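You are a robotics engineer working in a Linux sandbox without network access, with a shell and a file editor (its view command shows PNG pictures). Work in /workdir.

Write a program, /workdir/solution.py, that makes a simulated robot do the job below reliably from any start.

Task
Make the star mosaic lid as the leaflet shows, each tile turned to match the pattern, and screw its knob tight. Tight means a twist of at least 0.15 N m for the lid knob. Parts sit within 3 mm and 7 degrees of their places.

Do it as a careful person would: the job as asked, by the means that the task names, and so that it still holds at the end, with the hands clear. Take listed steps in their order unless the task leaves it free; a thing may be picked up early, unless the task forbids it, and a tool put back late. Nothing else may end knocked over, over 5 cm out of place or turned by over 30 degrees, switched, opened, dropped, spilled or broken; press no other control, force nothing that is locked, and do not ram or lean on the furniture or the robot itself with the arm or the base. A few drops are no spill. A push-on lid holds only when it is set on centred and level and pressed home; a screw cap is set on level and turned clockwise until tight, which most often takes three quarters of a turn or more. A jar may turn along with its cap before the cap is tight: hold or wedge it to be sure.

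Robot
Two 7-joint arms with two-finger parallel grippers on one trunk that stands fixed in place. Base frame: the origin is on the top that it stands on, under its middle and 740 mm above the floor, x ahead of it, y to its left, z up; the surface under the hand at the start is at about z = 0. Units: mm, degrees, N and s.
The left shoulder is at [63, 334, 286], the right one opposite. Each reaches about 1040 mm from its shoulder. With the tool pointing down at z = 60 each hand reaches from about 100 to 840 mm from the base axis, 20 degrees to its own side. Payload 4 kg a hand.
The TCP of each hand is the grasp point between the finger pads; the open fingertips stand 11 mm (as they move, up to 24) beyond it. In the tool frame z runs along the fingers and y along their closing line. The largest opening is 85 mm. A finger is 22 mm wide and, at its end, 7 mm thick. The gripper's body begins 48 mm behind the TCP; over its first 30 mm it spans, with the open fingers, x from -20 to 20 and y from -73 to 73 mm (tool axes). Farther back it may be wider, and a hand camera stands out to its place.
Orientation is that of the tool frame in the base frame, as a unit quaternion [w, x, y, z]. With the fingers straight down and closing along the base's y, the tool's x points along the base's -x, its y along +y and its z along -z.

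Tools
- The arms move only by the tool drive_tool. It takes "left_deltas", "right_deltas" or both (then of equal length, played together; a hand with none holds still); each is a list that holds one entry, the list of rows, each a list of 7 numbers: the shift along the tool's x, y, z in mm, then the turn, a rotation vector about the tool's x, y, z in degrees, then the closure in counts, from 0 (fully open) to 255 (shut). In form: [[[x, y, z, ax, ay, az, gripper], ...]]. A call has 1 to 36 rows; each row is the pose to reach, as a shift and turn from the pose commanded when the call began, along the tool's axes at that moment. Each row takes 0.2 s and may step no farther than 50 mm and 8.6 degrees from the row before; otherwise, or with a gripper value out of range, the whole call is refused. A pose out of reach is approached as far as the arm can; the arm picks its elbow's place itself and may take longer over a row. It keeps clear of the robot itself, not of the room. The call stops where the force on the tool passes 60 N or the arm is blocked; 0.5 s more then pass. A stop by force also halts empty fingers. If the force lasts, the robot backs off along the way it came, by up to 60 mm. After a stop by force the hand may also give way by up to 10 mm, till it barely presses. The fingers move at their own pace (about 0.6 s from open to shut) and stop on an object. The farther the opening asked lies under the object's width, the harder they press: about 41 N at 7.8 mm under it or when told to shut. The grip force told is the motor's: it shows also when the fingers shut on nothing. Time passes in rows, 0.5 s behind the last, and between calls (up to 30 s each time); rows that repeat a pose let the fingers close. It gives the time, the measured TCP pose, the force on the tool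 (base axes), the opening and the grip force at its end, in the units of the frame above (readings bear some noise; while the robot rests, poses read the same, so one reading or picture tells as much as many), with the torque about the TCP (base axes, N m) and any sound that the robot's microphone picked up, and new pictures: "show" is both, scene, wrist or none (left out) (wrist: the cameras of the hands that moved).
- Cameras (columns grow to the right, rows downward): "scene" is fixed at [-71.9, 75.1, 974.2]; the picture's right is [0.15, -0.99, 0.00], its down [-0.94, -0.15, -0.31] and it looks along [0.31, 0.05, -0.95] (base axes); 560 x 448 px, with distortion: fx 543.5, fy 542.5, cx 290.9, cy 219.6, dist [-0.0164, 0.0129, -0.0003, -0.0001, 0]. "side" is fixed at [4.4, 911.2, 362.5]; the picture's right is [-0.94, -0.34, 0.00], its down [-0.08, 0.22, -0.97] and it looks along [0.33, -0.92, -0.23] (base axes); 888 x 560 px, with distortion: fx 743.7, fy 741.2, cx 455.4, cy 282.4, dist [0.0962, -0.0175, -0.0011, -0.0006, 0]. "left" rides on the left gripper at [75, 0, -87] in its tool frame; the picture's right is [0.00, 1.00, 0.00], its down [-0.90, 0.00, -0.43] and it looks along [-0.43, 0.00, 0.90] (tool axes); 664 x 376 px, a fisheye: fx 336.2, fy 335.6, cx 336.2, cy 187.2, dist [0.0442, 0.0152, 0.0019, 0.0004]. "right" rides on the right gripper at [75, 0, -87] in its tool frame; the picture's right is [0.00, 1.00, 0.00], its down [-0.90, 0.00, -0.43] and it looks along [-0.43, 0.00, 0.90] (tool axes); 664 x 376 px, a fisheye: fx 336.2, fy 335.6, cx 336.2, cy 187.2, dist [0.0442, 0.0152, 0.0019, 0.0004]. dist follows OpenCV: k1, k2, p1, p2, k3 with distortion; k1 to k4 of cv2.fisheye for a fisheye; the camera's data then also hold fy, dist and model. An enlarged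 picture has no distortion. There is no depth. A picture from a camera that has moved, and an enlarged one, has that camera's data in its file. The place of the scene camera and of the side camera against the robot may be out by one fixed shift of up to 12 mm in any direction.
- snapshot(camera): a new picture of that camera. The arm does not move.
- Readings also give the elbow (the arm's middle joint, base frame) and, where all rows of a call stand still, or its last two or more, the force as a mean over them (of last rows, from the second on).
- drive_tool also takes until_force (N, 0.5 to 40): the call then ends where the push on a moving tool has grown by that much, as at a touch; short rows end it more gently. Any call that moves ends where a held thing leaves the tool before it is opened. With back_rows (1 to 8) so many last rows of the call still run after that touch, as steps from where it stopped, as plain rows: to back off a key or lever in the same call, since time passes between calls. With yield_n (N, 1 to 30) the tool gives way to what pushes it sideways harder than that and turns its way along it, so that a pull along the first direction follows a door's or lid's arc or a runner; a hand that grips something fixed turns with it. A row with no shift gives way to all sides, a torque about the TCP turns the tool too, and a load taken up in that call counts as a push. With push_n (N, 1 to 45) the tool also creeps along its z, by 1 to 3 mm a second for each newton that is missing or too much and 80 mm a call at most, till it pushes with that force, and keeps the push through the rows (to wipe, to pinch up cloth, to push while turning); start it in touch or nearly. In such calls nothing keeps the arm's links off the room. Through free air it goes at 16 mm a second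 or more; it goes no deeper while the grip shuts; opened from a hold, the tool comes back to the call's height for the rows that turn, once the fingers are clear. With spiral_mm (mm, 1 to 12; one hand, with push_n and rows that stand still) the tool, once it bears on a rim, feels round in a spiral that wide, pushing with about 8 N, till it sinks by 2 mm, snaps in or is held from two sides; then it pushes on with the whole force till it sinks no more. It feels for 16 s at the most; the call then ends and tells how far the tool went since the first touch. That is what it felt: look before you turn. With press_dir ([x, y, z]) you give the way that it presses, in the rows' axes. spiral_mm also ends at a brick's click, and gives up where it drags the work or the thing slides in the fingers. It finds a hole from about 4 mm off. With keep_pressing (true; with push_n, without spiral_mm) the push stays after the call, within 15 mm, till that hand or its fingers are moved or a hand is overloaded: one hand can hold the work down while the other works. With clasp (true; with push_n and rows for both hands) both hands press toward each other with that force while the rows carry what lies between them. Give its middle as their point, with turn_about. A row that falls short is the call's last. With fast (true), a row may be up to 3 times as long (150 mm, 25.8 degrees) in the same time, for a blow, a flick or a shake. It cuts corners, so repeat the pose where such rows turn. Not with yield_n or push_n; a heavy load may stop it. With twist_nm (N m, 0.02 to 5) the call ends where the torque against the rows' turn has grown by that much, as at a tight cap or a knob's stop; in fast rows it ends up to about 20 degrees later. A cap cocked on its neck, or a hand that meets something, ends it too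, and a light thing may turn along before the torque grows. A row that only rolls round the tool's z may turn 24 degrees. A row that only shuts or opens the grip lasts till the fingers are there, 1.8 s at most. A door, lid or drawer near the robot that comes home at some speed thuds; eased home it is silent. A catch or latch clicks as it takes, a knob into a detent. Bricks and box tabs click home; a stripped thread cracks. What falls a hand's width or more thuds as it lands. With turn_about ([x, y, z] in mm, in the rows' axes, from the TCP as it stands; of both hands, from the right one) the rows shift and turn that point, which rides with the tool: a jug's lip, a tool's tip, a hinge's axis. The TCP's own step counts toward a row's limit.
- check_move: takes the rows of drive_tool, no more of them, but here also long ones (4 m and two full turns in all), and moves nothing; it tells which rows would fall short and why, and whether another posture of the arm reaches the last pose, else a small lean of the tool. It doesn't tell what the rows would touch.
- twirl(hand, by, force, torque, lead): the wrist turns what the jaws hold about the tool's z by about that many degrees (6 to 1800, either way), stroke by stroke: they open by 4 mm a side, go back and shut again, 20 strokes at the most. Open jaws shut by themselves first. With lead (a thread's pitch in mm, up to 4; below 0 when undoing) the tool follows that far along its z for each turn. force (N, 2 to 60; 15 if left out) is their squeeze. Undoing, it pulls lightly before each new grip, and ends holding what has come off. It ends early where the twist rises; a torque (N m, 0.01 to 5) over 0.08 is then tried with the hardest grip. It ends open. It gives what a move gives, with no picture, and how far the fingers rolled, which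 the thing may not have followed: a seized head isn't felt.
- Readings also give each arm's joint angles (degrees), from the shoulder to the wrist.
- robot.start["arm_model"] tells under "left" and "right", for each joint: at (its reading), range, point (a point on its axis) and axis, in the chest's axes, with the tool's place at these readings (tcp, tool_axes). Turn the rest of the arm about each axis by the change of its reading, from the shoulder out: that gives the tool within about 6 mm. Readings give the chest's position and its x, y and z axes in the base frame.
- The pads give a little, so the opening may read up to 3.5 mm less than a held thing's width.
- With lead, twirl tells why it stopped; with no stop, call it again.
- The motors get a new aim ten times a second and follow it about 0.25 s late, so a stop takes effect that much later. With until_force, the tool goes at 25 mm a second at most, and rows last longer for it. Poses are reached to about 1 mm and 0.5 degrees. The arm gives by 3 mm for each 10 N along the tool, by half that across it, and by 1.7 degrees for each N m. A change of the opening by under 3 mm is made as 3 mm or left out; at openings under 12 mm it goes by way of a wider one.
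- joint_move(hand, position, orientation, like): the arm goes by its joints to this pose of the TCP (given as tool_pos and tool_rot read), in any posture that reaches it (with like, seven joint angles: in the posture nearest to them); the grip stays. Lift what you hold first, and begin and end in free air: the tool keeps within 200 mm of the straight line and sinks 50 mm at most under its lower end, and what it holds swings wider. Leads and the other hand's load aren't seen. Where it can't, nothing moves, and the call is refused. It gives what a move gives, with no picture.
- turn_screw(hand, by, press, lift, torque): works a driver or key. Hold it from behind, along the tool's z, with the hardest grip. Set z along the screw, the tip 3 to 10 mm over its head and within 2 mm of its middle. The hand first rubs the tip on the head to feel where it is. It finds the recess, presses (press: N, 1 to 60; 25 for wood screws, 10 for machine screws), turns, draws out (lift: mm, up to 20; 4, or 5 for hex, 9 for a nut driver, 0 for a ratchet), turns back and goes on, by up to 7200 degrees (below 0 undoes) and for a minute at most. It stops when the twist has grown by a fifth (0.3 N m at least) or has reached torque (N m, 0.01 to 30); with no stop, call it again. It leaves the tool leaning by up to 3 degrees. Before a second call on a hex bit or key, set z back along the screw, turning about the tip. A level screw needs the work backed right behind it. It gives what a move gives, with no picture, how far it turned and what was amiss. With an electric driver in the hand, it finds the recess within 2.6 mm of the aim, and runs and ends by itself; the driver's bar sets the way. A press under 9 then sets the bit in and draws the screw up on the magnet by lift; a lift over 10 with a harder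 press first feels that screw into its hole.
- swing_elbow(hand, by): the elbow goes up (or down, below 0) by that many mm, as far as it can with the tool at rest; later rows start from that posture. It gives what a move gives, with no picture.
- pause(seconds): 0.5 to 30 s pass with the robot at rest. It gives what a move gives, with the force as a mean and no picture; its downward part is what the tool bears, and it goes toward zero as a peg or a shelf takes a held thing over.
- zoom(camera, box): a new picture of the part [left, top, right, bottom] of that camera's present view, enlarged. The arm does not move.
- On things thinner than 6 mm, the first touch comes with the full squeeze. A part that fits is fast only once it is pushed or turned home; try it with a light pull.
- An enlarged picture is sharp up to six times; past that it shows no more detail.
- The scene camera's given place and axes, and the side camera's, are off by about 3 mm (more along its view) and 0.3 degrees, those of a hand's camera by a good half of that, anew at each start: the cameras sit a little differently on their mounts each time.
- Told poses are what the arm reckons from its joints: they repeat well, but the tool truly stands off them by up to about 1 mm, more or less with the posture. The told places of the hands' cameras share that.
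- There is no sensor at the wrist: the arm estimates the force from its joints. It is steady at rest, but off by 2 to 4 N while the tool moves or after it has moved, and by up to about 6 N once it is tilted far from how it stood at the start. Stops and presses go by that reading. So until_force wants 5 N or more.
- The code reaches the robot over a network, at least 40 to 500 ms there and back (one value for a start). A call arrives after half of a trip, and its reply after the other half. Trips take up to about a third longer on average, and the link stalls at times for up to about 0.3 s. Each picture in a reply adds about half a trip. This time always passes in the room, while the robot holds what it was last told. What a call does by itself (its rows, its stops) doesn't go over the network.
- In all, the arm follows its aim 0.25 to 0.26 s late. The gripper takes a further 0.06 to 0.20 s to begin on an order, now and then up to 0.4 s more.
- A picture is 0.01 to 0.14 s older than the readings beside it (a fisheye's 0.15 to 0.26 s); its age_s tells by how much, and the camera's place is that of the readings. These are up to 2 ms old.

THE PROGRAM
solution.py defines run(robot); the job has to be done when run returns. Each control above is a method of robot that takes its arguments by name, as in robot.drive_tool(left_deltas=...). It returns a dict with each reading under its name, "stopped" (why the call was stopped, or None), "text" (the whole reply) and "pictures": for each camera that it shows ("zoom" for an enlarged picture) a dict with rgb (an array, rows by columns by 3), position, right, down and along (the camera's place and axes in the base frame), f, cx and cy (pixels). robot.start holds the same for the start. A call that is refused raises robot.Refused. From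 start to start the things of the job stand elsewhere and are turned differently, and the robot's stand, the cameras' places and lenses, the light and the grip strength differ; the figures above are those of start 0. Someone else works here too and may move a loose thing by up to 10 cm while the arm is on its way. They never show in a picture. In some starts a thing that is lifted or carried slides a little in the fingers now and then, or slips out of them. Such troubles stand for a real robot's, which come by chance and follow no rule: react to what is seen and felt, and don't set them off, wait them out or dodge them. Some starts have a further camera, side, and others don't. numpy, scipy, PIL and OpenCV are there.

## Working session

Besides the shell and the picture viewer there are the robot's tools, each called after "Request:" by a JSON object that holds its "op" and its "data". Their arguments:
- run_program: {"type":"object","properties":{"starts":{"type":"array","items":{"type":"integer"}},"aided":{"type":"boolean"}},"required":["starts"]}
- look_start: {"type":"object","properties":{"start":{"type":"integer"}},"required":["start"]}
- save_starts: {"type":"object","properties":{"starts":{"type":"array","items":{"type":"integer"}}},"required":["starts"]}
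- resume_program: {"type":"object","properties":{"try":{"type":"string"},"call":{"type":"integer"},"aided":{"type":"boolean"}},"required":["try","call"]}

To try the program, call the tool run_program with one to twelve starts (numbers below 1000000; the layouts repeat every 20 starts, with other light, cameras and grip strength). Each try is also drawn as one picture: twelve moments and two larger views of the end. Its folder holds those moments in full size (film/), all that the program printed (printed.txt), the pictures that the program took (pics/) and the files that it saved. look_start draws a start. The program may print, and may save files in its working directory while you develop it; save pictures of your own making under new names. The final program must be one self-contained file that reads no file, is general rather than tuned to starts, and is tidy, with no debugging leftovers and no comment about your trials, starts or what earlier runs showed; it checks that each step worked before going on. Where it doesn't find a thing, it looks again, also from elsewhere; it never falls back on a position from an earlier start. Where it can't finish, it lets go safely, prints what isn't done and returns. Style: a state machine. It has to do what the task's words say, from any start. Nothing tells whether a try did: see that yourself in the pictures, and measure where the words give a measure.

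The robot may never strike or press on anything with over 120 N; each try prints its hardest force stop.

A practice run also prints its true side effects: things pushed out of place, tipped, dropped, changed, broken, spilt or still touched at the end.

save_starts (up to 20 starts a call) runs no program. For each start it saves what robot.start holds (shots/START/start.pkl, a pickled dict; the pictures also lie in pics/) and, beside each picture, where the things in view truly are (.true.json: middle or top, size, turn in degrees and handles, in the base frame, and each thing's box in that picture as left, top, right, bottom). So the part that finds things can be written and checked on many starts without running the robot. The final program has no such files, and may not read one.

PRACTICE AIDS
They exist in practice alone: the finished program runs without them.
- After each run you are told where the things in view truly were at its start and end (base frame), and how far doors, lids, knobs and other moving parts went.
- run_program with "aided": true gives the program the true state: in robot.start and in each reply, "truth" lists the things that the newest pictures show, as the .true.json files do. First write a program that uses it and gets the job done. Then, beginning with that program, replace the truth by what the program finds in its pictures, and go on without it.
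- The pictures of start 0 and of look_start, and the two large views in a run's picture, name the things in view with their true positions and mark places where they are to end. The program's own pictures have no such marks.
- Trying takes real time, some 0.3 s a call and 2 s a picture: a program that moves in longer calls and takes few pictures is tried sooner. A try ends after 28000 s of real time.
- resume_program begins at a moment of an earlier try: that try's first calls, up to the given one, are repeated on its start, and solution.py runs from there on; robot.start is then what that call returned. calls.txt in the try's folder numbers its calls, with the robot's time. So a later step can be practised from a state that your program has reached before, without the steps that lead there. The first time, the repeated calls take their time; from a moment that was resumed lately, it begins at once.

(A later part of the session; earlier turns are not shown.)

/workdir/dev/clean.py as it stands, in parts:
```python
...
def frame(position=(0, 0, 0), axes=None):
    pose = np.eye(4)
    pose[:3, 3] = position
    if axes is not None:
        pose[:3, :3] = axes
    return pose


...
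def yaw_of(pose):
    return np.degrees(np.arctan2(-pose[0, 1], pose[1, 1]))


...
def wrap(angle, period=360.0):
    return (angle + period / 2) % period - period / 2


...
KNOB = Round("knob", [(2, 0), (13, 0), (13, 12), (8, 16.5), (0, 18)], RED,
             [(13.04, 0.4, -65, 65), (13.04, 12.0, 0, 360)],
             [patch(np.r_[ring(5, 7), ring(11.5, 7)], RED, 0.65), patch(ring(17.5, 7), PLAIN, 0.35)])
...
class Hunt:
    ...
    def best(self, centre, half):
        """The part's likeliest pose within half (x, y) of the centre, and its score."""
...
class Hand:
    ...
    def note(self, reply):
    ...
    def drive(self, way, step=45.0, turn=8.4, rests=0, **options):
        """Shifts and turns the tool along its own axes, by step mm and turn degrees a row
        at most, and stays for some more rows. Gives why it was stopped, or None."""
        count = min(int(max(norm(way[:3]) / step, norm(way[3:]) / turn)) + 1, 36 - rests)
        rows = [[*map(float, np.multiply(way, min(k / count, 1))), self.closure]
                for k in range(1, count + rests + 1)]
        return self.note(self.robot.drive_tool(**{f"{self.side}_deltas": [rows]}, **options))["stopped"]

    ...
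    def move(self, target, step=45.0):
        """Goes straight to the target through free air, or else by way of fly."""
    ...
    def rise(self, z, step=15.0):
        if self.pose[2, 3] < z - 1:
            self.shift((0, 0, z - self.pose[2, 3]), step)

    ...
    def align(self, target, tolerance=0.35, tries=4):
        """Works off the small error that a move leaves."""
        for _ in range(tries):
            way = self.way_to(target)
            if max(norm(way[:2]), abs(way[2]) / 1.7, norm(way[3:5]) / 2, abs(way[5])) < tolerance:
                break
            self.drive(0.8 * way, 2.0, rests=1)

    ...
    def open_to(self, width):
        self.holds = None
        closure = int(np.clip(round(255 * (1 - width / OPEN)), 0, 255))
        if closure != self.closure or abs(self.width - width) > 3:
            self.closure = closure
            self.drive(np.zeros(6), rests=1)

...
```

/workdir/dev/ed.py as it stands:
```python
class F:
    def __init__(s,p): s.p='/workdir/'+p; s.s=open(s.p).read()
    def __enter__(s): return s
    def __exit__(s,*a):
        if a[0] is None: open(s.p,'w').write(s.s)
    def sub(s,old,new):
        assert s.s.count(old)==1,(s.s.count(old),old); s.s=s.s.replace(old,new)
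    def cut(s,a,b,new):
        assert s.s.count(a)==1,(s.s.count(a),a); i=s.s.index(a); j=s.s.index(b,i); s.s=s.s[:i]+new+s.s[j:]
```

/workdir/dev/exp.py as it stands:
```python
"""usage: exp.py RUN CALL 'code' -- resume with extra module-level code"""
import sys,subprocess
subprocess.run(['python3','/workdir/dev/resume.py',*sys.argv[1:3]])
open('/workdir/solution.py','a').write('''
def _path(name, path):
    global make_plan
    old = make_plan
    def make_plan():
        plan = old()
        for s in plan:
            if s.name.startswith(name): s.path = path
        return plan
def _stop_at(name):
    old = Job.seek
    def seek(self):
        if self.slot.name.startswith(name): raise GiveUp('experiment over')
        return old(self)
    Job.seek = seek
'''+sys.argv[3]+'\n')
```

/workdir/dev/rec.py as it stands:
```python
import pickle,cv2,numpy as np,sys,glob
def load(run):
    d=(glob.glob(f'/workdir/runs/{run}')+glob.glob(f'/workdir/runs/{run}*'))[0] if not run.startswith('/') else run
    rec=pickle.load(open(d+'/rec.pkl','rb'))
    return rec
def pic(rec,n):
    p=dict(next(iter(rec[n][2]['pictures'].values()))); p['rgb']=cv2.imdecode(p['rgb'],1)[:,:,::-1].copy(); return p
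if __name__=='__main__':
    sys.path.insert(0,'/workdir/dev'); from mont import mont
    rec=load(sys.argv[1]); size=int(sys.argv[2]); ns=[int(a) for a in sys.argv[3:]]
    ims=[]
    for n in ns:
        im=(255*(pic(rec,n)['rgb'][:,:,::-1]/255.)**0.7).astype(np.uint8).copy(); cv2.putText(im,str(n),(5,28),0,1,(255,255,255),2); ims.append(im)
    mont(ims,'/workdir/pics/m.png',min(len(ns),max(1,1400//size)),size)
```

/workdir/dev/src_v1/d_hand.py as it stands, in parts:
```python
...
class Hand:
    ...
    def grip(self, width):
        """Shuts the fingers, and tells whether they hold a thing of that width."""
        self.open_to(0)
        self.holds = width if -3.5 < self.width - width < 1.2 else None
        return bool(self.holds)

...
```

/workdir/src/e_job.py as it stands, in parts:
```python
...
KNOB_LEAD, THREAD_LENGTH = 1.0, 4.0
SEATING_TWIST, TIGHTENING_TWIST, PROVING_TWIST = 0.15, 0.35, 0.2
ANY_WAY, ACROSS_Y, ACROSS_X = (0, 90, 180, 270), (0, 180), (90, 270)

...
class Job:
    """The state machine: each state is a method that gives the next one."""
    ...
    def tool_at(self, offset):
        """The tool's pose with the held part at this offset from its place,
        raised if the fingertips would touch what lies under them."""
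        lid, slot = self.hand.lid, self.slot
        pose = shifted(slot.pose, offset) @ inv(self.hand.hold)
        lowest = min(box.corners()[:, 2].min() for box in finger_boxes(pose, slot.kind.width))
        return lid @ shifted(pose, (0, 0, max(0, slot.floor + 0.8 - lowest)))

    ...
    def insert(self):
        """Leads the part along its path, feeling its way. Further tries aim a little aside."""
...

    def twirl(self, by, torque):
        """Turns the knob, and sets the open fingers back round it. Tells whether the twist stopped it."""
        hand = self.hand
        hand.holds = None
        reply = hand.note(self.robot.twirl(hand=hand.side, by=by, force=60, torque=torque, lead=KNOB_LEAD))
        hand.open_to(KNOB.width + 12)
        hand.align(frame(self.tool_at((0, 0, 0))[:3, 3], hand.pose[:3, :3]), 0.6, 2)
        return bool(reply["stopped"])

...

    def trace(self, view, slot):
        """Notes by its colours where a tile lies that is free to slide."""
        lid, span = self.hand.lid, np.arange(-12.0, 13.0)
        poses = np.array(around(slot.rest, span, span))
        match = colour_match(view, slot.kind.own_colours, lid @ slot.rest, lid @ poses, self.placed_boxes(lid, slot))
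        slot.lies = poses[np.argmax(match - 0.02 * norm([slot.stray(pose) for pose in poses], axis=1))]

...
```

Request:
{"op": "resume_program", "data": {"try": "024_start37", "call": 493}}

```text
start 37: the program ran to its end; ended at 1228 s after 35 calls; force stops 0; side effects: none; picture: runs/025_start37/film.png
truly, at the start (base frame, mm): frame bar middle [217.0, 230.0, 44.0], turned -90.0 degrees; frame bar middle [275.0, 230.0, 44.0], turned -90.0 degrees; frame bar middle [333.0, 230.0, 44.0], turned -90.0 degrees; frame bar middle [391.0, 230.0, 44.0], turned -90.0 degrees; centre tile middle [282.0, -168.0, 34.0], turned -90.0 degrees; point tile middle [212.0, -100.0, 34.0], turned 0.0 degrees; point tile middle [212.0, -236.0, 34.0], turned -90.0 degrees; point tile middle [282.0, -236.0, 34.0], turned -180.0 degrees; point tile middle [352.0, -168.0, 34.0], turned -90.0 degrees; corner tile middle [212.0, -168.0, 34.0], turned 90.0 degrees; corner tile middle [282.0, -100.0, 34.0], turned 0.0 degrees; corner tile middle [352.0, -100.0, 34.0], turned -90.0 degrees; corner tile middle [352.0, -236.0, 34.0], turned 0.0 degrees; wooden collar middle [407.0, 60.0, 32.0], turned -90.0 degrees; lid knob middle [407.0, -10.0, 36.0], turned -90.0 degrees; mosaic lid leaflet middle [587.0, 25.0, 133.0], turned -90.0 degrees
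truly, at the end (base frame, mm): frame bar middle [220.0, 19.0, 47.0], turned -91.0 degrees; frame bar middle [266.0, 78.0, 47.0], turned -1.0 degrees; frame bar middle [279.0, -27.0, 47.0], turned 179.0 degrees; frame bar middle [325.0, 32.0, 47.0], turned -91.0 degrees; centre tile middle [273.0, 25.0, 46.0], turned -90.0 degrees; point tile middle [243.0, 26.0, 46.0], turned 90.0 degrees; point tile middle [272.0, -5.0, 46.0], turned 180.0 degrees; point tile middle [273.0, 56.0, 46.0], turned -1.0 degrees; point tile middle [303.0, 26.0, 46.0], turned -91.0 degrees; corner tile middle [303.0, -5.0, 46.0], turned -91.0 degrees; corner tile middle [243.0, 56.0, 46.0], turned 90.0 degrees; corner tile middle [303.0, 56.0, 46.0], turned -1.0 degrees; corner tile middle [242.0, -4.0, 46.0], turned 180.0 degrees; wooden collar middle [272.0, 25.0, 58.0], turned -91.0 degrees; lid knob middle [272.0, 25.0, 72.0], turned -99.0 degrees; white tray middle [177.0, -785.0, 15.0], turned -90.0 degrees
calls 528 real 483 {}
```

```bash
cd /workdir && cat > dev/tw.py <<'E'
import sys
sys.path.insert(0,'/workdir/dev')
from rec import load
for r in sys.argv[1:]:
    L=load(r); print(r)
    for i,c in enumerate(L):
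        if c[0]=='twirl':
            o=c[2]; h=c[1]['hand']
            print('  ',i,h[0],c[1]['by'],c[1]['torque'],'->',o['fingers rolled'],o['strokes'],(o['stopped'] or '')[:70],o[h+'_tool_pos'],o.get('sound',''))
E
python3 dev/tw.py 025_start37; grep -c . runs/025_start37/log.txt; grep -A12 '^CHECK' runs/025_start37/log.txt | cut -c1-200
```

```text
025_start37
   494 l 640 0.15 -> 640.0 5  [272.3, 25.4, 87.7] 
   498 l 640 0.15 -> 640.0 6  [272.3, 25.7, 87.6] 
   500 l 640 0.15 -> 156.0 3 the twist at the wrist rose to the torque asked for [272.4, 25.1, 88.7] 
   503 l 90 0.35 -> 90.0 2  [272.2, 26.5, 89.4] 
   506 l 45 0.2 -> 45.0 2  [271.8, 25.6, 89.6] 
   508 l 90 0.35 -> 90.0 2  [272.2, 25.3, 89.1] 
   511 l 45 0.2 -> 45.0 2  [272.9, 24.4, 88.8] 
   513 l 90 0.35 -> 90.0 2  [272.2, 25.8, 89.4] 
   516 l 45 0.2 -> 45.0 1  [272.4, 25.8, 89.6] 
   517 l 90 0.35 -> 90.0 2  [271.8, 25.9, 90.3] 
   519 l 45 0.2 -> 19.0 2 the twist at the wrist rose to the torque asked for [272.3, 25.1, 89.3] 
50
CHECK knob
  #521 t=1217.5 l n=2 d=[0.1, -0.0, -24.7, -0.0, 0.0, 0.0, 141.0]  -> p=[273.0, 26.6, 114.4] F=[-1.6, 2.3, -1.4] w=39.5 j=[12, 44, -67, 115, 50, 57, 143]
  #522 t=1219.4 l n=2 d=[0.0, 0.0, 0.0, 0.0, 0.0, 0.0, 0.0]  -> p=[272.9, 26.4, 114.0] F=[-1.7, 2.3, -1.5] w=84.7 j=[12, 44, -67, 115, 50, 57, 143]
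  #523 t=1220.3 l n=1 d=[-0.7, -0.3, -10.0, -0.0, -0.3, -0.0, 0.0]  -> p=[272.5, 24.9, 123.8] F=[-2.0, 2.9, -3.1] w=84.7 j=[11, 43, -68, 114, 48, 58, 144]
  #525 zoom left
  lid moved [-0.39 -0.05  0.   -0.   -0.   -0.87] e=0.75
  fit knob n=25 lid:[-0.14 -0.71 23.8  -0.45  0.03  0.  ] vs guess:[-0.14 -0.71 -0.2  -0.45  0.03  0.  ] e=0.90 c=0.96
FINISH 
  #526 t=1223.3 l n=2 d=[0.2, -0.0, -51.5, -0.0, 0.0, 0.0, 0.0]  -> p=[272.6, 25.6, 175.7] F=[-1.2, 1.1, -2.6] w=84.7 j=[7, 39, -74, 110, 42, 65, 149]
  #527 t=1226.7 l JOINT -> p=[399.8, 520.3, 289.7] j=[-44, 13, -18, 95, 4, 72, 115] like=[-49, 32, -30, 105, 22, 48, 99] 
  #528 t=1227.6 r JOINT -> p=[400.6, -520.4, 290.0] j=[-42, 13, -16, 95, 4, 72, 115] like=[-49, 32, -30, 105, 22, 48, 99] 
```

```bash
cd /workdir && python3 dev/exp.py 025_start37 520 "
def _check(self):
    h=self.hand
    def rd(tag):
        o=h.note(self.robot.pause(seconds=1.0))
        print(tag,'yaw %.1f'%yaw_of(h.pose),'M',o[h.side+'_moment'],'F',o[h.side+'_wrist_force'],'grip',o[h.side+'_finger_force'],'w',h.width,'z %.1f'%(h.pose[2,3]-h.lid[2,3]))
    for dz in (0,1.5,-3):
        h.align(frame(shifted(self.tool_at((0,0,0)),(0,0,-dz))[:3,3],h.pose[:3,:3]),0.3,4)
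        rd('open')
        h.open_to(0); rd('shut')
        for k in range(6):
            h.drive(np.array([0,0,0,0,0,4.0]),rests=1); rd('turn')
        h.open_to(KNOB.width+12); rd('open')
        h.drive(np.array([0,0,0,0,0,-24.0]))
    h.rise(h.lid[2,3]+90)
    return None
Job.check=_check
"
```

```text
1608 dev/clean.py
resume at call 520 check 14
```

Request:
{"op": "resume_program", "data": {"try": "025_start37", "call": 520}}

```text
start 37: the program ran to its end; ended at 1310 s after 67 calls; force stops 0; side effects: none; picture: runs/026_start37/film.png
truly, at the start (base frame, mm): frame bar middle [217.0, 230.0, 44.0], turned -90.0 degrees; frame bar middle [275.0, 230.0, 44.0], turned -90.0 degrees; frame bar middle [333.0, 230.0, 44.0], turned -90.0 degrees; frame bar middle [391.0, 230.0, 44.0], turned -90.0 degrees; centre tile middle [282.0, -168.0, 34.0], turned -90.0 degrees; point tile middle [212.0, -100.0, 34.0], turned 0.0 degrees; point tile middle [212.0, -236.0, 34.0], turned -90.0 degrees; point tile middle [282.0, -236.0, 34.0], turned -180.0 degrees; point tile middle [352.0, -168.0, 34.0], turned -90.0 degrees; corner tile middle [212.0, -168.0, 34.0], turned 90.0 degrees; corner tile middle [282.0, -100.0, 34.0], turned 0.0 degrees; corner tile middle [352.0, -100.0, 34.0], turned -90.0 degrees; corner tile middle [352.0, -236.0, 34.0], turned 0.0 degrees; wooden collar middle [407.0, 60.0, 32.0], turned -90.0 degrees; lid knob middle [407.0, -10.0, 36.0], turned -90.0 degrees; mosaic lid leaflet middle [587.0, 25.0, 133.0], turned -90.0 degrees
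truly, at the end (base frame, mm): frame bar middle [220.0, 19.0, 47.0], turned -91.0 degrees; frame bar middle [266.0, 78.0, 47.0], turned -1.0 degrees; frame bar middle [279.0, -27.0, 47.0], turned 179.0 degrees; frame bar middle [325.0, 32.0, 47.0], turned -91.0 degrees; centre tile middle [273.0, 25.0, 46.0], turned -90.0 degrees; point tile middle [243.0, 26.0, 46.0], turned 90.0 degrees; point tile middle [273.0, -5.0, 46.0], turned 180.0 degrees; point tile middle [273.0, 56.0, 46.0], turned -1.0 degrees; point tile middle [303.0, 26.0, 46.0], turned -91.0 degrees; corner tile middle [303.0, -5.0, 46.0], turned -91.0 degrees; corner tile middle [243.0, 56.0, 46.0], turned 90.0 degrees; corner tile middle [303.0, 56.0, 46.0], turned -1.0 degrees; corner tile middle [243.0, -4.0, 46.0], turned 180.0 degrees; wooden collar middle [273.0, 25.0, 58.0], turned -91.0 degrees; lid knob middle [272.0, 25.0, 72.0], turned -99.0 degrees; white tray middle [177.0, -785.0, 15.0], turned -90.0 degrees
open yaw -67.2 M [-0.29, -0.24, -0.06] F [-1.7, 1.5, -1.3] grip 0.0 w 39.5 z 49.8
shut yaw -67.2 M [-0.25, -0.19, -0.08] F [-3.9, 0.0, -1.1] grip 20.8 w 25.5 z 49.9
turn yaw -71.0 M [-0.42, -0.16, -0.03] F [-1.0, 2.1, -2.4] grip 20.7 w 25.5 z 49.9
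turn yaw -75.3 M [-0.43, 0.05, 0.09] F [-2.8, 2.2, -2.8] grip 20.5 w 25.9 z 49.9
turn yaw -79.2 M [-0.56, 0.01, 0.09] F [-2.0, 0.7, -2.7] grip 20.8 w 25.9 z 49.8
turn yaw -83.2 M [-0.53, 0.0, -0.07] F [-0.7, 1.7, -1.2] grip 20.5 w 25.9 z 49.7
turn yaw -87.2 M [-0.51, 0.2, 0.02] F [-2.7, 2.4, 0.4] grip 20.9 w 25.5 z 49.7
turn yaw -91.1 M [-0.14, 0.03, -0.01] F [0.0, 1.3, 1.5] grip 20.8 w 25.5 z 49.7
open yaw -91.1 M [-0.11, 0.04, -0.02] F [0.1, 1.0, 1.3] grip 0.0 w 38.1 z 49.7
open yaw -67.2 M [-0.36, 0.01, 0.12] F [-0.3, 1.6, 0.6] grip 0.1 w 37.4 z 49.0
shut yaw -67.2 M [-0.4, 0.01, 0.09] F [-2.8, 0.5, 1.5] grip 20.7 w 25.5 z 49.1
turn yaw -71.0 M [-0.35, 0.07, 0.19] F [-0.9, -1.2, -0.1] grip 20.0 w 25.5 z 49.0
turn yaw -75.3 M [-0.38, 0.03, 0.14] F [-3.8, 1.6, -1.0] grip 20.8 w 25.9 z 48.9
turn yaw -79.1 M [-0.53, 0.15, 0.16] F [-3.6, 1.7, -0.7] grip 20.9 w 25.9 z 49.0
turn yaw -83.2 M [-0.55, -0.08, 0.12] F [-4.3, 2.1, 0.1] grip 20.7 w 25.9 z 49.0
turn yaw -87.2 M [-0.67, -0.14, 0.07] F [-5.1, 2.9, 0.5] grip 20.8 w 25.5 z 49.0
turn yaw -91.1 M [-0.62, -0.24, 0.05] F [-2.8, 5.9, -0.5] grip 20.7 w 25.5 z 49.0
open yaw -91.1 M [-0.63, -0.24, 0.01] F [-2.5, 3.2, -0.8] grip 0.0 w 38.1 z 48.9
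open yaw -66.6 M [-0.38, -0.17, -0.09] F [-1.5, 2.3, 1.0] grip 0.0 w 37.4 z 53.4
shut yaw -66.6 M [-0.5, -0.08, -0.04] F [-3.7, 2.3, 0.7] grip 21.1 w 25.5 z 53.4
turn yaw -70.4 M [-0.67, -0.04, 0.11] F [-1.4, 2.6, -0.7] grip 20.3 w 25.5 z 53.4
turn yaw -74.5 M [-0.39, -0.02, 0.16] F [-3.5, 2.1, -0.4] grip 20.6 w 25.5 z 53.4
turn yaw -78.6 M [-0.17, 0.23, 0.03] F [-3.9, 0.4, -0.1] grip 20.8 w 25.9 z 53.4
turn yaw -82.3 M [-0.21, 0.01, 0.12] F [-3.8, 0.4, -0.4] grip 21.1 w 25.9 z 53.3
turn yaw -86.7 M [-0.26, 0.02, 0.11] F [-3.9, 1.9, 0.5] grip 20.7 w 25.9 z 53.3
turn yaw -90.5 M [-0.2, -0.12, 0.17] F [-1.9, 2.1, 0.6] grip 20.9 w 25.5 z 53.3
open yaw -90.5 M [-0.18, -0.13, 0.15] F [-1.7, 1.6, 0.5] grip 0.0 w 38.1 z 53.3
Not done: knob
calls 587 real 214 {}
```

```bash
cd /workdir && cat > dev/x1.py <<'E'
def _check(self):
    h=self.hand; R=self.robot
    def truth(tag):
        o=R.snapshot(camera=h.side)
        t=[x for x in o['truth'] if 'knob' in str(x.get('name',''))] if isinstance(o['truth'],list) else o['truth']
        print(tag,str(t)[:400 if tag=='first' else 150])
    def centre():
        h.align(frame(self.tool_at((0,0,0))[:3,3],h.pose[:3,:3]),0.4,3)
    truth('first')
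    for shut in (0,1):
        for th in ((0.03,0.06,0.09,0.12) if not shut else (0.12,0.16,0.2,0.24,0.28,0.32)):
            res=[]
            for k in range(4):
                y0=yaw_of(h.pose)
                if shut: centre(); h.open_to(0)
                s=h.drive(np.array([0,0,0,0,0,40.0]),turn=4.1,twist_nm=th)
                d=wrap(y0-yaw_of(h.pose)); res.append(round(float(d)) if s else None)
                h.open_to(KNOB.width+12)
                h.drive(np.array([0,0,0,0,0,-d]),turn=20)
            print('shut',shut,'th',th,res)
    truth('slow')
    for turn,opt in ((23.9,{}),(25,dict(fast=True))):
        for k in range(2):
            centre(); h.open_to(0)
            h.drive(np.array([0,0,0,0,0,70.0]),turn=turn,**opt)
            h.open_to(KNOB.width+12); h.drive(np.array([0,0,0,0,0,-70.0]),turn=20)
        truth('turn %s %s'%(turn,opt))
    h.rise(h.lid[2,3]+90)
    return None
Job.check=_check
E
python3 dev/exp.py 025_start37 520 "$(cat dev/x1.py)"
```

```text
1608 dev/clean.py
resume at call 520 check 14
```

Request:
{"op": "resume_program", "data": {"try": "025_start37", "call": 520, "aided": true}}

```text
start 37: the program ran to its end; ended at 1502 s after 205 calls; force stops 0; side effects: none; picture: runs/027_start37/film.png
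truly, at the start (base frame, mm): frame bar middle [217.0, 230.0, 44.0], turned -90.0 degrees; frame bar middle [275.0, 230.0, 44.0], turned -90.0 degrees; frame bar middle [333.0, 230.0, 44.0], turned -90.0 degrees; frame bar middle [391.0, 230.0, 44.0], turned -90.0 degrees; centre tile middle [282.0, -168.0, 34.0], turned -90.0 degrees; point tile middle [212.0, -100.0, 34.0], turned 0.0 degrees; point tile middle [212.0, -236.0, 34.0], turned -90.0 degrees; point tile middle [282.0, -236.0, 34.0], turned -180.0 degrees; point tile middle [352.0, -168.0, 34.0], turned -90.0 degrees; corner tile middle [212.0, -168.0, 34.0], turned 90.0 degrees; corner tile middle [282.0, -100.0, 34.0], turned 0.0 degrees; corner tile middle [352.0, -100.0, 34.0], turned -90.0 degrees; corner tile middle [352.0, -236.0, 34.0], turned 0.0 degrees; wooden collar middle [407.0, 60.0, 32.0], turned -90.0 degrees; lid knob middle [407.0, -10.0, 36.0], turned -90.0 degrees; mosaic lid leaflet middle [587.0, 25.0, 133.0], turned -90.0 degrees
truly, at the end (base frame, mm): frame bar middle [220.0, 19.0, 47.0], turned -91.0 degrees; frame bar middle [266.0, 78.0, 47.0], turned 0.0 degrees; frame bar middle [279.0, -27.0, 47.0], turned 179.0 degrees; frame bar middle [325.0, 32.0, 47.0], turned -91.0 degrees; centre tile middle [273.0, 25.0, 46.0], turned -90.0 degrees; point tile middle [243.0, 26.0, 46.0], turned 90.0 degrees; point tile middle [273.0, -5.0, 46.0], turned 179.0 degrees; point tile middle [273.0, 56.0, 46.0], turned 0.0 degrees; point tile middle [303.0, 26.0, 46.0], turned -90.0 degrees; corner tile middle [303.0, -5.0, 46.0], turned -90.0 degrees; corner tile middle [243.0, 56.0, 46.0], turned 90.0 degrees; corner tile middle [303.0, 56.0, 46.0], turned -1.0 degrees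; corner tile middle [242.0, -4.0, 46.0], turned 180.0 degrees; wooden collar middle [273.0, 25.0, 58.0], turned -91.0 degrees; lid knob middle [272.0, 25.0, 72.0], turned -101.0 degrees; white tray middle [177.0, -785.0, 15.0], turned -90.0 degrees
first [{'name': 'lid knob', 'centre': [272.0, 25.0, 72.0], 'size': [26.0, 26.0, 18.0], 'yaw': -99.0, 'tilt': 0, 'foot_top_z': [63.0, 80.0]}]
shut 0 th 0.03 [1, 10, 7, 1]
shut 0 th 0.06 [23, 4, 15, 36]
shut 0 th 0.09 [24, None, None, 7]
shut 0 th 0.12 [14, None, 10, None]
shut 1 th 0.12 [1, 1, 1, 1]
shut 1 th 0.16 [2, 1, 2, 2]
shut 1 th 0.2 [2, None, 2, 4]
shut 1 th 0.24 [34, 4, None, None]
shut 1 th 0.28 [None, 6, None, 3]
shut 1 th 0.32 [None, None, None, None]
slow [{'name': 'lid knob', 'centre': [272.0, 25.0, 72.0], 'size': [26.0, 26.0, 18.0], 'yaw': -101.0, 'tilt': 0, 'foot_top_z': [63.0, 80.0]}]
turn 23.9 {} [{'name': 'lid knob', 'centre': [272.0, 25.0, 72.0], 'size': [26.0, 26.0, 18.0], 'yaw': -101.0, 'tilt': 0, 'foot_top_z': [63.0, 80.0]}]
turn 25 {'fast': True} [{'name': 'lid knob', 'centre': [272.0, 25.0, 72.0], 'size': [26.0, 26.0, 18.0], 'yaw': -101.0, 'tilt': 0, 'foot_top_z': [63.0, 80.0]}]
Not done: knob
calls 725 real 460 {}
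```

```bash
cd /workdir && PYTHONPATH=dev python3 - <<'E'
from ed import F
with F('src/e_job.py') as f:
    f.sub('0.15, 0.35, 0.2\n','0.15, 0.35, 0.18\n')
    f.cut('''    def twirl(self''','''    def trace(self''','''    def centre_on_knob(self, axes):
        self.hand.open_to(KNOB.width + 12)
        target = frame(self.tool_at((0, 0, 0))[:3, 3], axes)
        self.hand.move(target, 5.0)
        self.hand.align(target, 0.4, 3)

    def wring(self, by, torque):
        """A short twist from a fresh grip, which the pads hold best. Tells whether the knob withstood the torque."""
        hand, axes = self.hand, self.hand.pose[:3, :3]
        hand.open_to(0)
        stopped = hand.drive(np.array([0, 0, 0, 0, 0, by]), turn=4.1, twist_nm=torque)
        self.centre_on_knob(axes)
        return bool(stopped)

    def screw(self):
        """Runs the knob down and tightens it, till it withstands more than the twist that is asked."""
        hand, axes = self.hand, self.hand.pose[:3, :3]
        hand.holds = None
        for _ in range(8):
            reply = self.robot.twirl(hand=hand.side, by=640, force=60, torque=SEATING_TWIST, lead=KNOB_LEAD)
            is_seated = hand.note(reply)["stopped"]
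            self.centre_on_knob(axes)
            if is_seated:
                for _ in range(6):
                    if self.wring(12, TIGHTENING_TWIST):
                        break
                self.tight = self.wring(8, PROVING_TWIST)
                if self.tight:
                    break
        return self.check

''')
E
cat > dev/x2.py <<'E'
_wr=Job.wring
def _wring(self,by,torque):
    def truth():
        o=self.robot.snapshot(camera=self.hand.side)
        return [x['yaw'] for x in o['truth'] if 'knob' in x['name']]
    a=truth() if not getattr(self,'_n',0) else ''
    self._n=1
    r=_wr(self,by,torque)
    print(a,'wring',by,torque,r,truth(),'j7',self.hand.wrist)
    return r
Job.wring=_wring
E
python3 - <<'E'
import sys
sys.path.insert(0,'/workdir/dev')
from rec import load
for r in ('024_start37','024_start29','024_start53'):
    L=load(r)
    for i,c in enumerate(L):
        if c[0]=='twirl':
            h=c[1]['hand']
            print(r,i,'before',L[i-1][2][h+'_joint angles'][6],'after',c[2][h+'_joint angles'][6])
E
python3 dev/exp.py 024_start37 493 "$(cat dev/x2.py)"
```

```text
024_start37 494 before 23.5 after 95.0
024_start37 498 before 95.2 after 31.9
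024_start37 500 before 32.0 after 59.9
024_start37 502 before 60.1 after 62.0
024_start37 503 before 62.0 after 144.8
024_start37 505 before 144.7 after 12.6
024_start37 508 before 12.6 after 68.7
024_start37 510 before 68.8 after 74.1
024_start29 455 before 17.4 after -60.6
024_start29 459 before -60.5 after -137.4
024_start29 460 before -137.4 after -47.6
024_start29 461 before -47.6 after -20.3
024_start29 463 before -20.3 after -43.6
024_start29 465 before -43.6 after -46.8
024_start29 466 before -46.8 after -50.2
024_start53 458 before 18.1 after -63.2
024_start53 461 before -63.2 after -142.5
024_start53 464 before -142.7 after -89.2
024_start53 467 before -89.3 after -105.2
1618 dev/clean.py
resume at call 493 screw 14
```

Request:
{"op": "resume_program", "data": {"try": "024_start37", "call": 493, "aided": true}}

```text
start 37: the program ran to its end; ended at 1116 s after 61 calls; force stops 0; side effects: none; picture: runs/028_start37/film.png
truly, at the start (base frame, mm): frame bar middle [217.0, 230.0, 44.0], turned -90.0 degrees; frame bar middle [275.0, 230.0, 44.0], turned -90.0 degrees; frame bar middle [333.0, 230.0, 44.0], turned -90.0 degrees; frame bar middle [391.0, 230.0, 44.0], turned -90.0 degrees; centre tile middle [282.0, -168.0, 34.0], turned -90.0 degrees; point tile middle [212.0, -100.0, 34.0], turned 0.0 degrees; point tile middle [212.0, -236.0, 34.0], turned -90.0 degrees; point tile middle [282.0, -236.0, 34.0], turned -180.0 degrees; point tile middle [352.0, -168.0, 34.0], turned -90.0 degrees; corner tile middle [212.0, -168.0, 34.0], turned 90.0 degrees; corner tile middle [282.0, -100.0, 34.0], turned 0.0 degrees; corner tile middle [352.0, -100.0, 34.0], turned -90.0 degrees; corner tile middle [352.0, -236.0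, 34.0], turned 0.0 degrees; wooden collar middle [407.0, 60.0, 32.0], turned -90.0 degrees; lid knob middle [407.0, -10.0, 36.0], turned -90.0 degrees; mosaic lid leaflet middle [587.0, 25.0, 133.0], turned -90.0 degrees
truly, at the end (base frame, mm): frame bar middle [220.0, 17.0, 47.0], turned -89.0 degrees; frame bar middle [265.0, 78.0, 47.0], turned 1.0 degrees; frame bar middle [280.0, -27.0, 47.0], turned -179.0 degrees; frame bar middle [325.0, 33.0, 47.0], turned -89.0 degrees; centre tile middle [273.0, 25.0, 46.0], turned -90.0 degrees; point tile middle [243.0, 25.0, 46.0], turned 90.0 degrees; point tile middle [273.0, -5.0, 46.0], turned -179.0 degrees; point tile middle [273.0, 55.0, 46.0], turned 1.0 degrees; point tile middle [303.0, 25.0, 46.0], turned -89.0 degrees; corner tile middle [303.0, -5.0, 46.0], turned -89.0 degrees; corner tile middle [243.0, 55.0, 46.0], turned 91.0 degrees; corner tile middle [303.0, 55.0, 46.0], turned 1.0 degrees; corner tile middle [243.0, -6.0, 46.0], turned -179.0 degrees; wooden collar middle [273.0, 25.0, 58.0], turned -90.0 degrees; lid knob middle [272.0, 25.0, 72.0], turned -93.0 degrees; white tray middle [177.0, -785.0, 15.0], turned -90.0 degrees
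[-92.0] wring 12 0.35 False [-93.0] j7 16.6
 wring 12 0.35 False [-93.0] j7 16.4
 wring 12 0.35 False [-93.0] j7 16.5
 wring 12 0.35 False [-93.0] j7 16.5
 wring 12 0.35 False [-94.0] j7 16.5
 wring 12 0.35 False [-94.0] j7 16.7
 wring 8 0.18 True [-93.0] j7 16.6
calls 554 real 391 {}
```

```bash
cd /workdir && cut -c1-230 runs/028_start37/log.txt | sed 's/left_joint angles.*fingers/.../' | head -70; python3 dev/tw.py 028_start37
```

```text
SCREW knob
  #494 twirl {'hand': 'left', 'by': 640, 'force': 60, 'torque': 0.15, 'lead': 1.0} -> clock: 969.8 | left_tool_pos: [271.5, 25.5, 88.3] | left_tool_rot: [-0.001, 0.088, 0.996, 0.005] | left_wrist_force: [-0.8, 1.9, -1.3] | left_me
  KEYS {'strokes': 5, 'fingers rolled': 640.0}
  #495 t=970.8 l n=2 d=[0.0, 0.0, 0.0, 0.0, 0.0, 0.0, 141.0]  -> p=[271.6, 25.5, 88.4] F=[-0.8, 1.9, -1.3] w=38.5 j=[22, 38, -48, 117, 41, 44, 95]
  #496 t=973.9 l n=12 d=[-1.2, 0.7, -0.7, 1.1, 0.4, -98.6, 141.0]  -> p=[273.0, 26.1, 88.7] F=[-1.1, 1.6, -0.4] w=38.5 j=[39, 30, -22, 118, 18, 35, 19]
  #497 twirl {'hand': 'left', 'by': 640, 'force': 60, 'torque': 0.15, 'lead': 1.0} -> clock: 1025.2 | left_tool_pos: [272.7, 25.5, 86.1] | left_tool_rot: [0.006, 0.1, 0.995, -0.008] | left_wrist_force: [-0.6, 2.2, -0.2] | left_mea
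  KEYS {'strokes': 5, 'fingers rolled': 640.0}
  #498 t=1028.2 l n=12 d=[-0.2, 0.4, -3.0, -0.8, -0.1, -100.0, 141.0]  -> p=[273.1, 26.1, 88.7] F=[-1.3, 3.3, -0.4] w=39.2 j=[38, 30, -24, 118, 20, 36, 16]
  #499 twirl {'hand': 'left', 'by': 640, 'force': 60, 'torque': 0.15, 'lead': 1.0} -> clock: 1048.8 | left_tool_pos: [272.2, 25.7, 88.7] | left_tool_rot: [0.002, 0.461, 0.887, -0.001] | left_wrist_force: [-1.7, 2.8, -1.5] | left_m
  KEYS {'strokes': 3, 'fingers rolled': 173.0}
  #500 t=1053.1 l n=18 d=[-0.2, 0.7, -0.4, 0.3, -0.0, -143.5, 141.0]  -> p=[273.2, 25.9, 88.8] F=[-0.7, 0.8, -0.7] w=39.5 j=[37, 30, -24, 118, 20, 36, 16]
  #501 snapshot left
  #502 t=1054.8 l n=2 d=[0.0, 0.0, 0.0, 0.0, 0.0, 0.0, 255.0]  -> p=[272.6, 26.2, 89.0] F=[-3.1, 1.3, -1.1] w=25.5 j=[37, 30, -24, 118, 20, 35, 16]
  #503 t=1056.5 l n=3 d=[0.0, 0.0, 0.0, 0.0, 0.0, 12.0, 255.0] {'twist_nm': 0.35} -> p=[272.4, 26.0, 89.1] F=[-4.6, 1.6, -1.1] w=25.5 j=[35, 31, -27, 118, 23, 36, 26]
  #504 t=1057.8 l n=2 d=[0.0, 0.0, 0.0, 0.0, 0.0, 0.0, 141.0]  -> p=[272.3, 26.0, 89.1] F=[-1.4, 2.3, -1.2] w=38.1 j=[35, 30, -27, 118, 23, 36, 25]
  #505 t=1058.8 l n=2 d=[-0.1, -0.6, 0.0, -0.1, 0.1, -11.9, 141.0]  -> p=[273.5, 25.7, 88.8] F=[-1.6, 2.2, 0.6] w=38.1 j=[37, 30, -24, 118, 20, 35, 17]
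  #506 t=1059.9 l n=2 d=[-0.2, 0.5, -0.2, 0.1, -0.2, -0.2, 141.0]  -> p=[273.2, 25.8, 89.5] F=[-1.9, 1.7, -0.1] w=38.1 j=[37, 30, -24, 118, 20, 36, 17]
  #507 snapshot left
  #508 t=1061.7 l n=2 d=[0.0, 0.0, 0.0, 0.0, 0.0, 0.0, 255.0]  -> p=[272.3, 26.1, 89.5] F=[-4.1, 1.8, 0.8] w=25.5 j=[37, 30, -24, 118, 20, 36, 17]
  #509 t=1063.3 l n=3 d=[0.0, 0.0, 0.0, 0.0, 0.0, 12.0, 255.0] {'twist_nm': 0.35} -> p=[272.3, 25.8, 89.3] F=[-4.0, 0.9, 1.3] w=25.5 j=[35, 31, -27, 118, 23, 36, 25]
  #510 t=1064.6 l n=2 d=[0.0, 0.0, 0.0, 0.0, 0.0, 0.0, 141.0]  -> p=[273.4, 25.8, 89.1] F=[-1.6, 0.6, 0.9] w=38.1 j=[35, 31, -27, 118, 23, 36, 26]
  #511 t=1065.7 l n=2 d=[-0.0, 0.5, -0.0, 0.2, -0.0, -12.0, 141.0]  -> p=[272.5, 26.4, 89.3] F=[-3.0, 1.0, 0.4] w=38.1 j=[38, 30, -24, 118, 20, 35, 16]
  #512 t=1066.7 l n=2 d=[0.4, -0.3, 0.2, -0.1, 0.0, 0.3, 141.0]  -> p=[272.6, 25.9, 89.0] F=[-2.9, 1.3, 1.4] w=38.1 j=[37, 30, -24, 118, 20, 35, 16]
  #513 snapshot left
  #514 t=1068.5 l n=2 d=[0.0, 0.0, 0.0, 0.0, 0.0, 0.0, 255.0]  -> p=[272.2, 25.7, 89.3] F=[-4.0, 0.5, 1.7] w=25.5 j=[37, 30, -24, 118, 20, 35, 16]
  #515 t=1070.2 l n=3 d=[0.0, 0.0, 0.0, 0.0, 0.0, 12.0, 255.0] {'twist_nm': 0.35} -> p=[272.2, 25.7, 89.3] F=[-1.2, 2.4, 0.0] w=25.5 j=[35, 31, -27, 118, 23, 36, 26]
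  #516 t=1071.5 l n=2 d=[0.0, 0.0, 0.0, 0.0, 0.0, 0.0, 141.0]  -> p=[272.2, 25.7, 89.2] F=[-0.8, 2.3, -0.1] w=38.1 j=[35, 31, -28, 118, 23, 36, 26]
  #517 t=1072.7 l n=2 d=[-0.4, -0.6, 0.1, 0.3, -0.1, -12.0, 141.0]  -> p=[273.8, 26.3, 88.8] F=[-2.6, 1.7, -2.2] w=38.1 j=[38, 30, -24, 118, 21, 35, 16]
  #518 t=1073.7 l n=2 d=[0.3, 0.7, -0.2, -0.2, 0.1, 0.3, 141.0]  -> p=[272.8, 25.0, 89.9] F=[-2.3, 2.8, -2.1] w=38.1 j=[38, 30, -24, 118, 21, 36, 16]
  #519 t=1074.9 l n=2 d=[-0.8, -0.1, 0.6, -0.1, 0.0, -0.3, 141.0]  -> p=[272.5, 26.3, 88.7] F=[-2.2, 1.9, -1.9] w=38.1 j=[37, 30, -24, 118, 20, 36, 17]
  #520 t=1075.9 l n=2 d=[0.3, -0.3, -0.3, 0.3, -0.0, 0.2, 141.0]  -> p=[273.6, 26.3, 88.6] F=[-3.1, 1.2, -1.1] w=38.1 j=[38, 30, -24, 118, 21, 35, 16]
  #521 snapshot left
  #522 t=1077.5 l n=2 d=[0.0, 0.0, 0.0, 0.0, 0.0, 0.0, 255.0]  -> p=[272.4, 26.3, 88.7] F=[-4.5, 0.3, -0.2] w=25.5 j=[37, 30, -24, 118, 21, 35, 17]
  #523 t=1079.2 l n=3 d=[0.0, 0.0, 0.0, 0.0, 0.0, 12.0, 255.0] {'twist_nm': 0.35} -> p=[272.5, 26.2, 88.5] F=[-3.1, 1.0, 1.6] w=25.5 j=[35, 31, -27, 118, 23, 36, 26]
  #524 t=1080.5 l n=2 d=[0.0, 0.0, 0.0, 0.0, 0.0, 0.0, 141.0]  -> p=[273.0, 26.4, 89.4] F=[-0.5, 0.8, 0.4] w=38.1 j=[35, 30, -27, 118, 24, 36, 25]
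  #525 t=1081.7 l n=2 d=[0.5, -0.0, 0.3, 0.0, -0.1, -11.7, 141.0]  -> p=[273.2, 25.3, 88.6] F=[-1.9, 2.0, -0.4] w=38.1 j=[38, 30, -24, 118, 21, 35, 16]
  #526 t=1082.7 l n=2 d=[-0.5, 0.2, -0.4, -0.0, 0.0, 0.0, 141.0]  -> p=[272.7, 26.7, 89.4] F=[-2.2, 1.6, -0.4] w=38.1 j=[38, 30, -24, 118, 21, 35, 17]
  #527 t=1083.8 l n=2 d=[0.6, -0.2, 0.2, 0.0, -0.0, -0.1, 141.0]  -> p=[272.9, 25.7, 89.3] F=[-2.1, 1.6, -0.5] w=38.1 j=[38, 30, -24, 118, 21, 36, 16]
  #528 snapshot left
  #529 t=1085.3 l n=2 d=[0.0, 0.0, 0.0, 0.0, 0.0, 0.0, 255.0]  -> p=[272.5, 25.6, 89.2] F=[-3.3, 1.0, -0.4] w=25.5 j=[38, 30, -24, 118, 21, 35, 16]
  #530 t=1086.6 l n=3 d=[0.0, 0.0, 0.0, 0.0, 0.0, 12.0, 255.0] {'twist_nm': 0.35} -> p=[272.3, 25.7, 89.0] F=[-3.8, 2.5, -0.2] w=25.5 j=[35, 31, -27, 118, 23, 36, 26]
  #531 t=1087.9 l n=2 d=[0.0, 0.0, 0.0, 0.0, 0.0, 0.0, 141.0]  -> p=[272.8, 26.0, 88.9] F=[-1.7, 2.3, -1.6] w=38.1 j=[35, 30, -27, 118, 24, 36, 26]
  #532 t=1089.0 l n=2 d=[0.0, -0.1, -0.2, 0.1, 0.0, -11.8, 141.0]  -> p=[272.9, 25.6, 88.8] F=[-0.5, 2.9, -0.3] w=38.1 j=[38, 30, -24, 118, 21, 36, 16]
  #533 snapshot left
  #534 t=1090.8 l n=2 d=[0.0, 0.0, 0.0, 0.0, 0.0, 0.0, 255.0]  -> p=[272.4, 25.5, 88.6] F=[-3.1, 2.4, -0.5] w=25.5 j=[38, 30, -24, 118, 21, 36, 16]
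  #535 t=1092.0 l n=3 d=[0.0, 0.0, 0.0, 0.0, 0.0, 12.0, 255.0] {'twist_nm': 0.35} -> p=[272.2, 25.2, 88.7] F=[-4.7, 3.0, 0.4] w=25.5 j=[35, 31, -27, 118, 24, 36, 25]
  #536 t=1093.3 l n=2 d=[0.0, 0.0, 0.0, 0.0, 0.0, 0.0, 141.0]  -> p=[273.2, 25.2, 88.4] F=[-1.9, 3.1, -0.2] w=38.1 j=[35, 31, -27, 118, 24, 36, 26]
  #537 t=1094.6 l n=2 d=[-0.7, 0.5, -0.7, 0.0, -0.2, -12.1, 141.0]  -> p=[272.4, 26.3, 90.0] F=[-1.5, -0.3, -0.3] w=38.1 j=[37, 30, -24, 118, 21, 36, 17]
  #538 t=1095.7 l n=2 d=[0.3, -0.4, 0.7, 0.0, -0.0, -0.0, 141.0]  -> p=[273.4, 26.2, 89.3] F=[-1.8, 0.3, -0.3] w=38.1 j=[37, 30, -24, 118, 21, 36, 17]
  #539 t=1096.8 l n=2 d=[0.2, 0.4, 0.2, 0.1, -0.1, -0.1, 141.0]  -> p=[272.7, 26.4, 88.8] F=[-1.9, 0.0, -0.5] w=38.1 j=[38, 30, -24, 118, 21, 35, 16]
  #540 t=1097.8 l n=2 d=[0.4, -0.2, -0.2, -0.3, 0.0, 0.3, 141.0]  -> p=[273.1, 24.9, 88.7] F=[-1.7, 0.5, -0.8] w=38.1 j=[37, 30, -24, 118, 21, 36, 17]
  #541 snapshot left
  #542 t=1099.5 l n=2 d=[0.0, 0.0, 0.0, 0.0, 0.0, 0.0, 255.0]  -> p=[272.2, 25.2, 89.0] F=[-3.3, 0.5, 0.4] w=25.5 j=[38, 30, -24, 118, 21, 36, 17]
  #543 t=1100.6 l n=2 d=[0.0, 0.0, 0.0, 0.0, 0.0, 8.0, 255.0] {'twist_nm': 0.18} -> p=[272.2, 25.1, 88.9] F=[-2.0, 1.9, 0.4] w=25.5 j=[37, 30, -25, 118, 21, 36, 18] STOP stopped in row 2 (left hand): the torque grew by the amount 
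  #544 t=1102.0 l n=2 d=[0.0, 0.0, 0.0, 0.0, 0.0, 0.0, 141.0]  -> p=[272.2, 25.1, 88.9] F=[-1.5, 1.5, 0.0] w=38.5 j=[37, 30, -25, 118, 21, 36, 18]
  #545 t=1102.8 l n=1 d=[-0.9, -0.6, -0.2, 0.2, -0.0, -1.9, 141.0]  -> p=[273.0, 26.1, 88.8] F=[-1.9, 0.6, 0.5] w=38.5 j=[38, 30, -24, 118, 21, 36, 17]
  #546 snapshot left
CHECK knob
  #547 t=1104.2 l n=2 d=[0.1, -0.2, -25.2, 0.0, 0.0, 0.0, 141.0]  -> p=[272.5, 26.4, 114.8] F=[-2.7, 1.3, -1.7] w=38.5 j=[36, 27, -26, 116, 18, 40, 19]
  #548 t=1105.9 l n=2 d=[0.0, 0.0, 0.0, 0.0, 0.0, 0.0, 0.0]  -> p=[272.7, 26.2, 114.4] F=[-2.7, 1.4, -1.7] w=85.0 j=[36, 27, -26, 116, 18, 40, 19]
  #549 t=1106.8 l n=1 d=[0.6, -0.3, -9.6, -0.5, -0.2, -0.0, 0.0]  -> p=[272.9, 25.5, 124.1] F=[-1.8, 1.9, 0.3] w=85.0 j=[35, 26, -27, 115, 17, 42, 20]
  #551 zoom left
  lid moved [-0.25 -0.08  0.    0.   -0.    0.42] e=0.78
  fit knob n=25 lid:[-0.23  0.21 24.47  0.76 -0.22 -0.  ] vs guess:[-0.23  0.21  0.47  0.76 -0.22 -0.  ] e=0.93 c=0.95
FINISH 
  #552 t=1109.7 l n=2 d=[0.1, -0.0, -51.3, 0.0, 0.0, -0.0, 0.0]  -> p=[272.7, 25.3, 175.4] F=[-0.1, 3.0, -1.5] w=85.0 j=[32, 21, -30, 111, 13, 51, 24]
  #553 t=1115.1 l JOINT -> p=[399.9, 519.5, 290.3] j=[-42, 13, -16, 95, 4, 72, 116] like=[-49, 32, -30, 105, 22, 48, 99] 
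  #554 t=1116.0 r JOINT -> p=[400.6, -520.3, 290.0] j=[-42, 13, -16, 95, 4, 72, 115] like=[-49, 32, -30, 105, 22, 48, 99] 
028_start37
   494 l 640 0.15 -> 640.0 5  [271.5, 25.5, 88.3] 
   497 l 640 0.15 -> 640.0 5  [272.7, 25.5, 86.1] 
   499 l 640 0.15 -> 173.0 3 the twist at the wrist rose to the torque asked for [272.2, 25.7, 88.7] 
```

```bash
cd /workdir && cat > dev/x3.py <<'E'
def _screw(self):
    h=self.hand; R=self.robot; axes=h.pose[:3,:3]; h.holds=None
    def truth():
        o=R.snapshot(camera=h.side)
        k=[x['yaw'] for x in o['truth'] if 'knob' in x['name']][0]
        b=np.mean([wrap(x['yaw'],90) for x in o['truth'] if 'bar' in x['name'] or 'corner' in x['name']])
        return round(-(wrap(k+90)-b),1), round(b,1)
    for by in (640,640):
        h.note(R.twirl(hand=h.side,by=by,force=60,torque=0.15,lead=1.0)); self.centre_on_knob(axes)
    a,_=truth(); print('at',a)
    todo=(-a)%360-15
    h.note(R.twirl(hand=h.side,by=float(todo),force=60,torque=0.15,lead=1.0)); self.centre_on_knob(axes)
    print('at',truth())
    for th in (0.1,0.125,0.15,0.175,0.2,0.25,0.3,0.35,0.4):
        res=[]
        for k in range(3):
            h.open_to(0); y0=yaw_of(h.pose)
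            g=R.pause(seconds=0.5)[h.side+'_finger_force']
            s=h.drive(np.array([0,0,0,0,0,30.0]),turn=0.9,twist_nm=th)
            d=wrap(y0-yaw_of(h.pose))
            self.centre_on_knob(axes)
            res.append((round(float(d),1),bool(s),*map(float,truth())))
        print(th,g,res)
    h.rise(h.lid[2,3]+90)
    return None
Job.screw=_screw
E
python3 dev/exp.py 024_start53 457 "$(cat dev/x3.py)"
```

```text
1618 dev/clean.py
resume at call 457 screw 14
```

Request:
{"op": "resume_program", "data": {"try": "024_start53", "call": 457, "aided": true}}

```text
start 53: the program ran to its end; ended at 1370 s after 195 calls; force stops 0; side effects: none; picture: runs/029_start53/film.png
truly, at the start (base frame, mm): frame bar middle [217.0, 230.0, 44.0], turned -90.0 degrees; frame bar middle [275.0, 230.0, 44.0], turned -90.0 degrees; frame bar middle [333.0, 230.0, 44.0], turned -90.0 degrees; frame bar middle [391.0, 230.0, 44.0], turned -90.0 degrees; centre tile middle [282.0, -168.0, 34.0], turned -90.0 degrees; point tile middle [212.0, -100.0, 34.0], turned 0.0 degrees; point tile middle [212.0, -236.0, 34.0], turned -90.0 degrees; point tile middle [282.0, -236.0, 34.0], turned -180.0 degrees; point tile middle [352.0, -168.0, 34.0], turned -90.0 degrees; corner tile middle [212.0, -168.0, 34.0], turned 90.0 degrees; corner tile middle [282.0, -100.0, 34.0], turned 0.0 degrees; corner tile middle [352.0, -100.0, 34.0], turned -90.0 degrees; corner tile middle [352.0, -236.0, 34.0], turned 0.0 degrees; wooden collar middle [407.0, 60.0, 32.0], turned -90.0 degrees; lid knob middle [407.0, -10.0, 36.0], turned -90.0 degrees; lid blank middle [272.0, 25.0, 50.0], turned -90.0 degrees
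truly, at the end (base frame, mm): frame bar middle [220.0, 19.0, 47.0], turned -91.0 degrees; frame bar middle [279.0, -28.0, 47.0], turned 179.0 degrees; frame bar middle [325.0, 31.0, 47.0], turned -91.0 degrees; frame bar middle [266.0, 78.0, 47.0], turned -1.0 degrees; centre tile middle [272.0, 25.0, 46.0], turned -91.0 degrees; point tile middle [271.0, -5.0, 46.0], turned 179.0 degrees; point tile middle [242.0, 26.0, 46.0], turned 89.0 degrees; point tile middle [273.0, 56.0, 46.0], turned -1.0 degrees; point tile middle [302.0, 25.0, 46.0], turned -91.0 degrees; corner tile middle [243.0, 56.0, 46.0], turned 89.0 degrees; corner tile middle [302.0, -5.0, 46.0], turned -91.0 degrees; corner tile middle [303.0, 55.0, 46.0], turned -1.0 degrees; corner tile middle [241.0, -5.0, 46.0], turned 179.0 degrees; wooden collar middle [272.0, 26.0, 58.0], turned -92.0 degrees; lid knob middle [272.0, 25.0, 72.0], turned -107.0 degrees; white tray middle [177.0, -785.0, 15.0], turned -90.0 degrees
at -156.9
at (np.float64(-14.9), np.float64(-0.9))
0.1 38.3 [(1.8, True, -12.6, -0.6), (11.0, True, -2.0, -1.0), (0.1, True, -1.4, -0.4)]
0.125 39.1 [(0.2, True, -1.0, 0.0), (0.5, True, -0.0, 0.0), (0.0, True, 0.4, 0.4)]
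0.15 38.8 [(0.3, True, -0.0, 0.0), (1.1, True, 0.6, -0.4), (0.8, True, 1.4, -0.6)]
0.175 38.3 [(1.1, True, 1.1, -0.9), (0.8, True, 1.4, -0.6), (0.8, True, 1.6, -0.4)]
0.2 39.4 [(3.9, True, 4.0, 0.0), (3.2, True, 4.4, -0.6), (4.3, True, 4.0, -1.0)]
0.25 38.7 [(5.1, True, 4.2, -0.8), (3.2, True, 5.0, -1.0), (7.1, True, 6.0, -1.0)]
0.3 38.6 [(15.5, True, 11.0, -1.0), (13.5, True, 11.1, -0.9), (11.4, True, 12.4, -0.6)]
0.35 39.2 [(14.1, True, 12.0, -1.0), (3.1, True, 12.0, -1.0), (15.5, True, 13.2, -0.8)]
0.4 39.6 [(29.3, False, 15.0, -1.0), (17.6, True, 15.0, -1.0), (25.7, True, 16.0, -1.0)]
Not done: knob
calls 652 real 838 {}
```

```bash
cd /workdir && PYTHONPATH=dev python3 - <<'E'
from ed import F
with F('src/e_job.py') as f:
    f.sub('''        """A short twist from a fresh grip, which the pads hold best. Tells whether the knob withstood the torque."""''',
          '''        """A slow twist from a fresh grip. Tells whether the knob withstood the torque."""''')
    f.sub('''                for _ in range(6):
                    if self.wring(12, TIGHTENING_TWIST):
                        break
                self.tight = self.wring(8, PROVING_TWIST)
''','''                for _ in range(6):
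                    if self.wring(50, TIGHTENING_TWIST):
                        break
                self.tight = self.wring(30, PROVING_TWIST)
''')
E
python3 dev/exp.py 024_start37 493 "$(cat dev/x2.py)"
```

```text
1618 dev/clean.py
resume at call 493 screw 14
```

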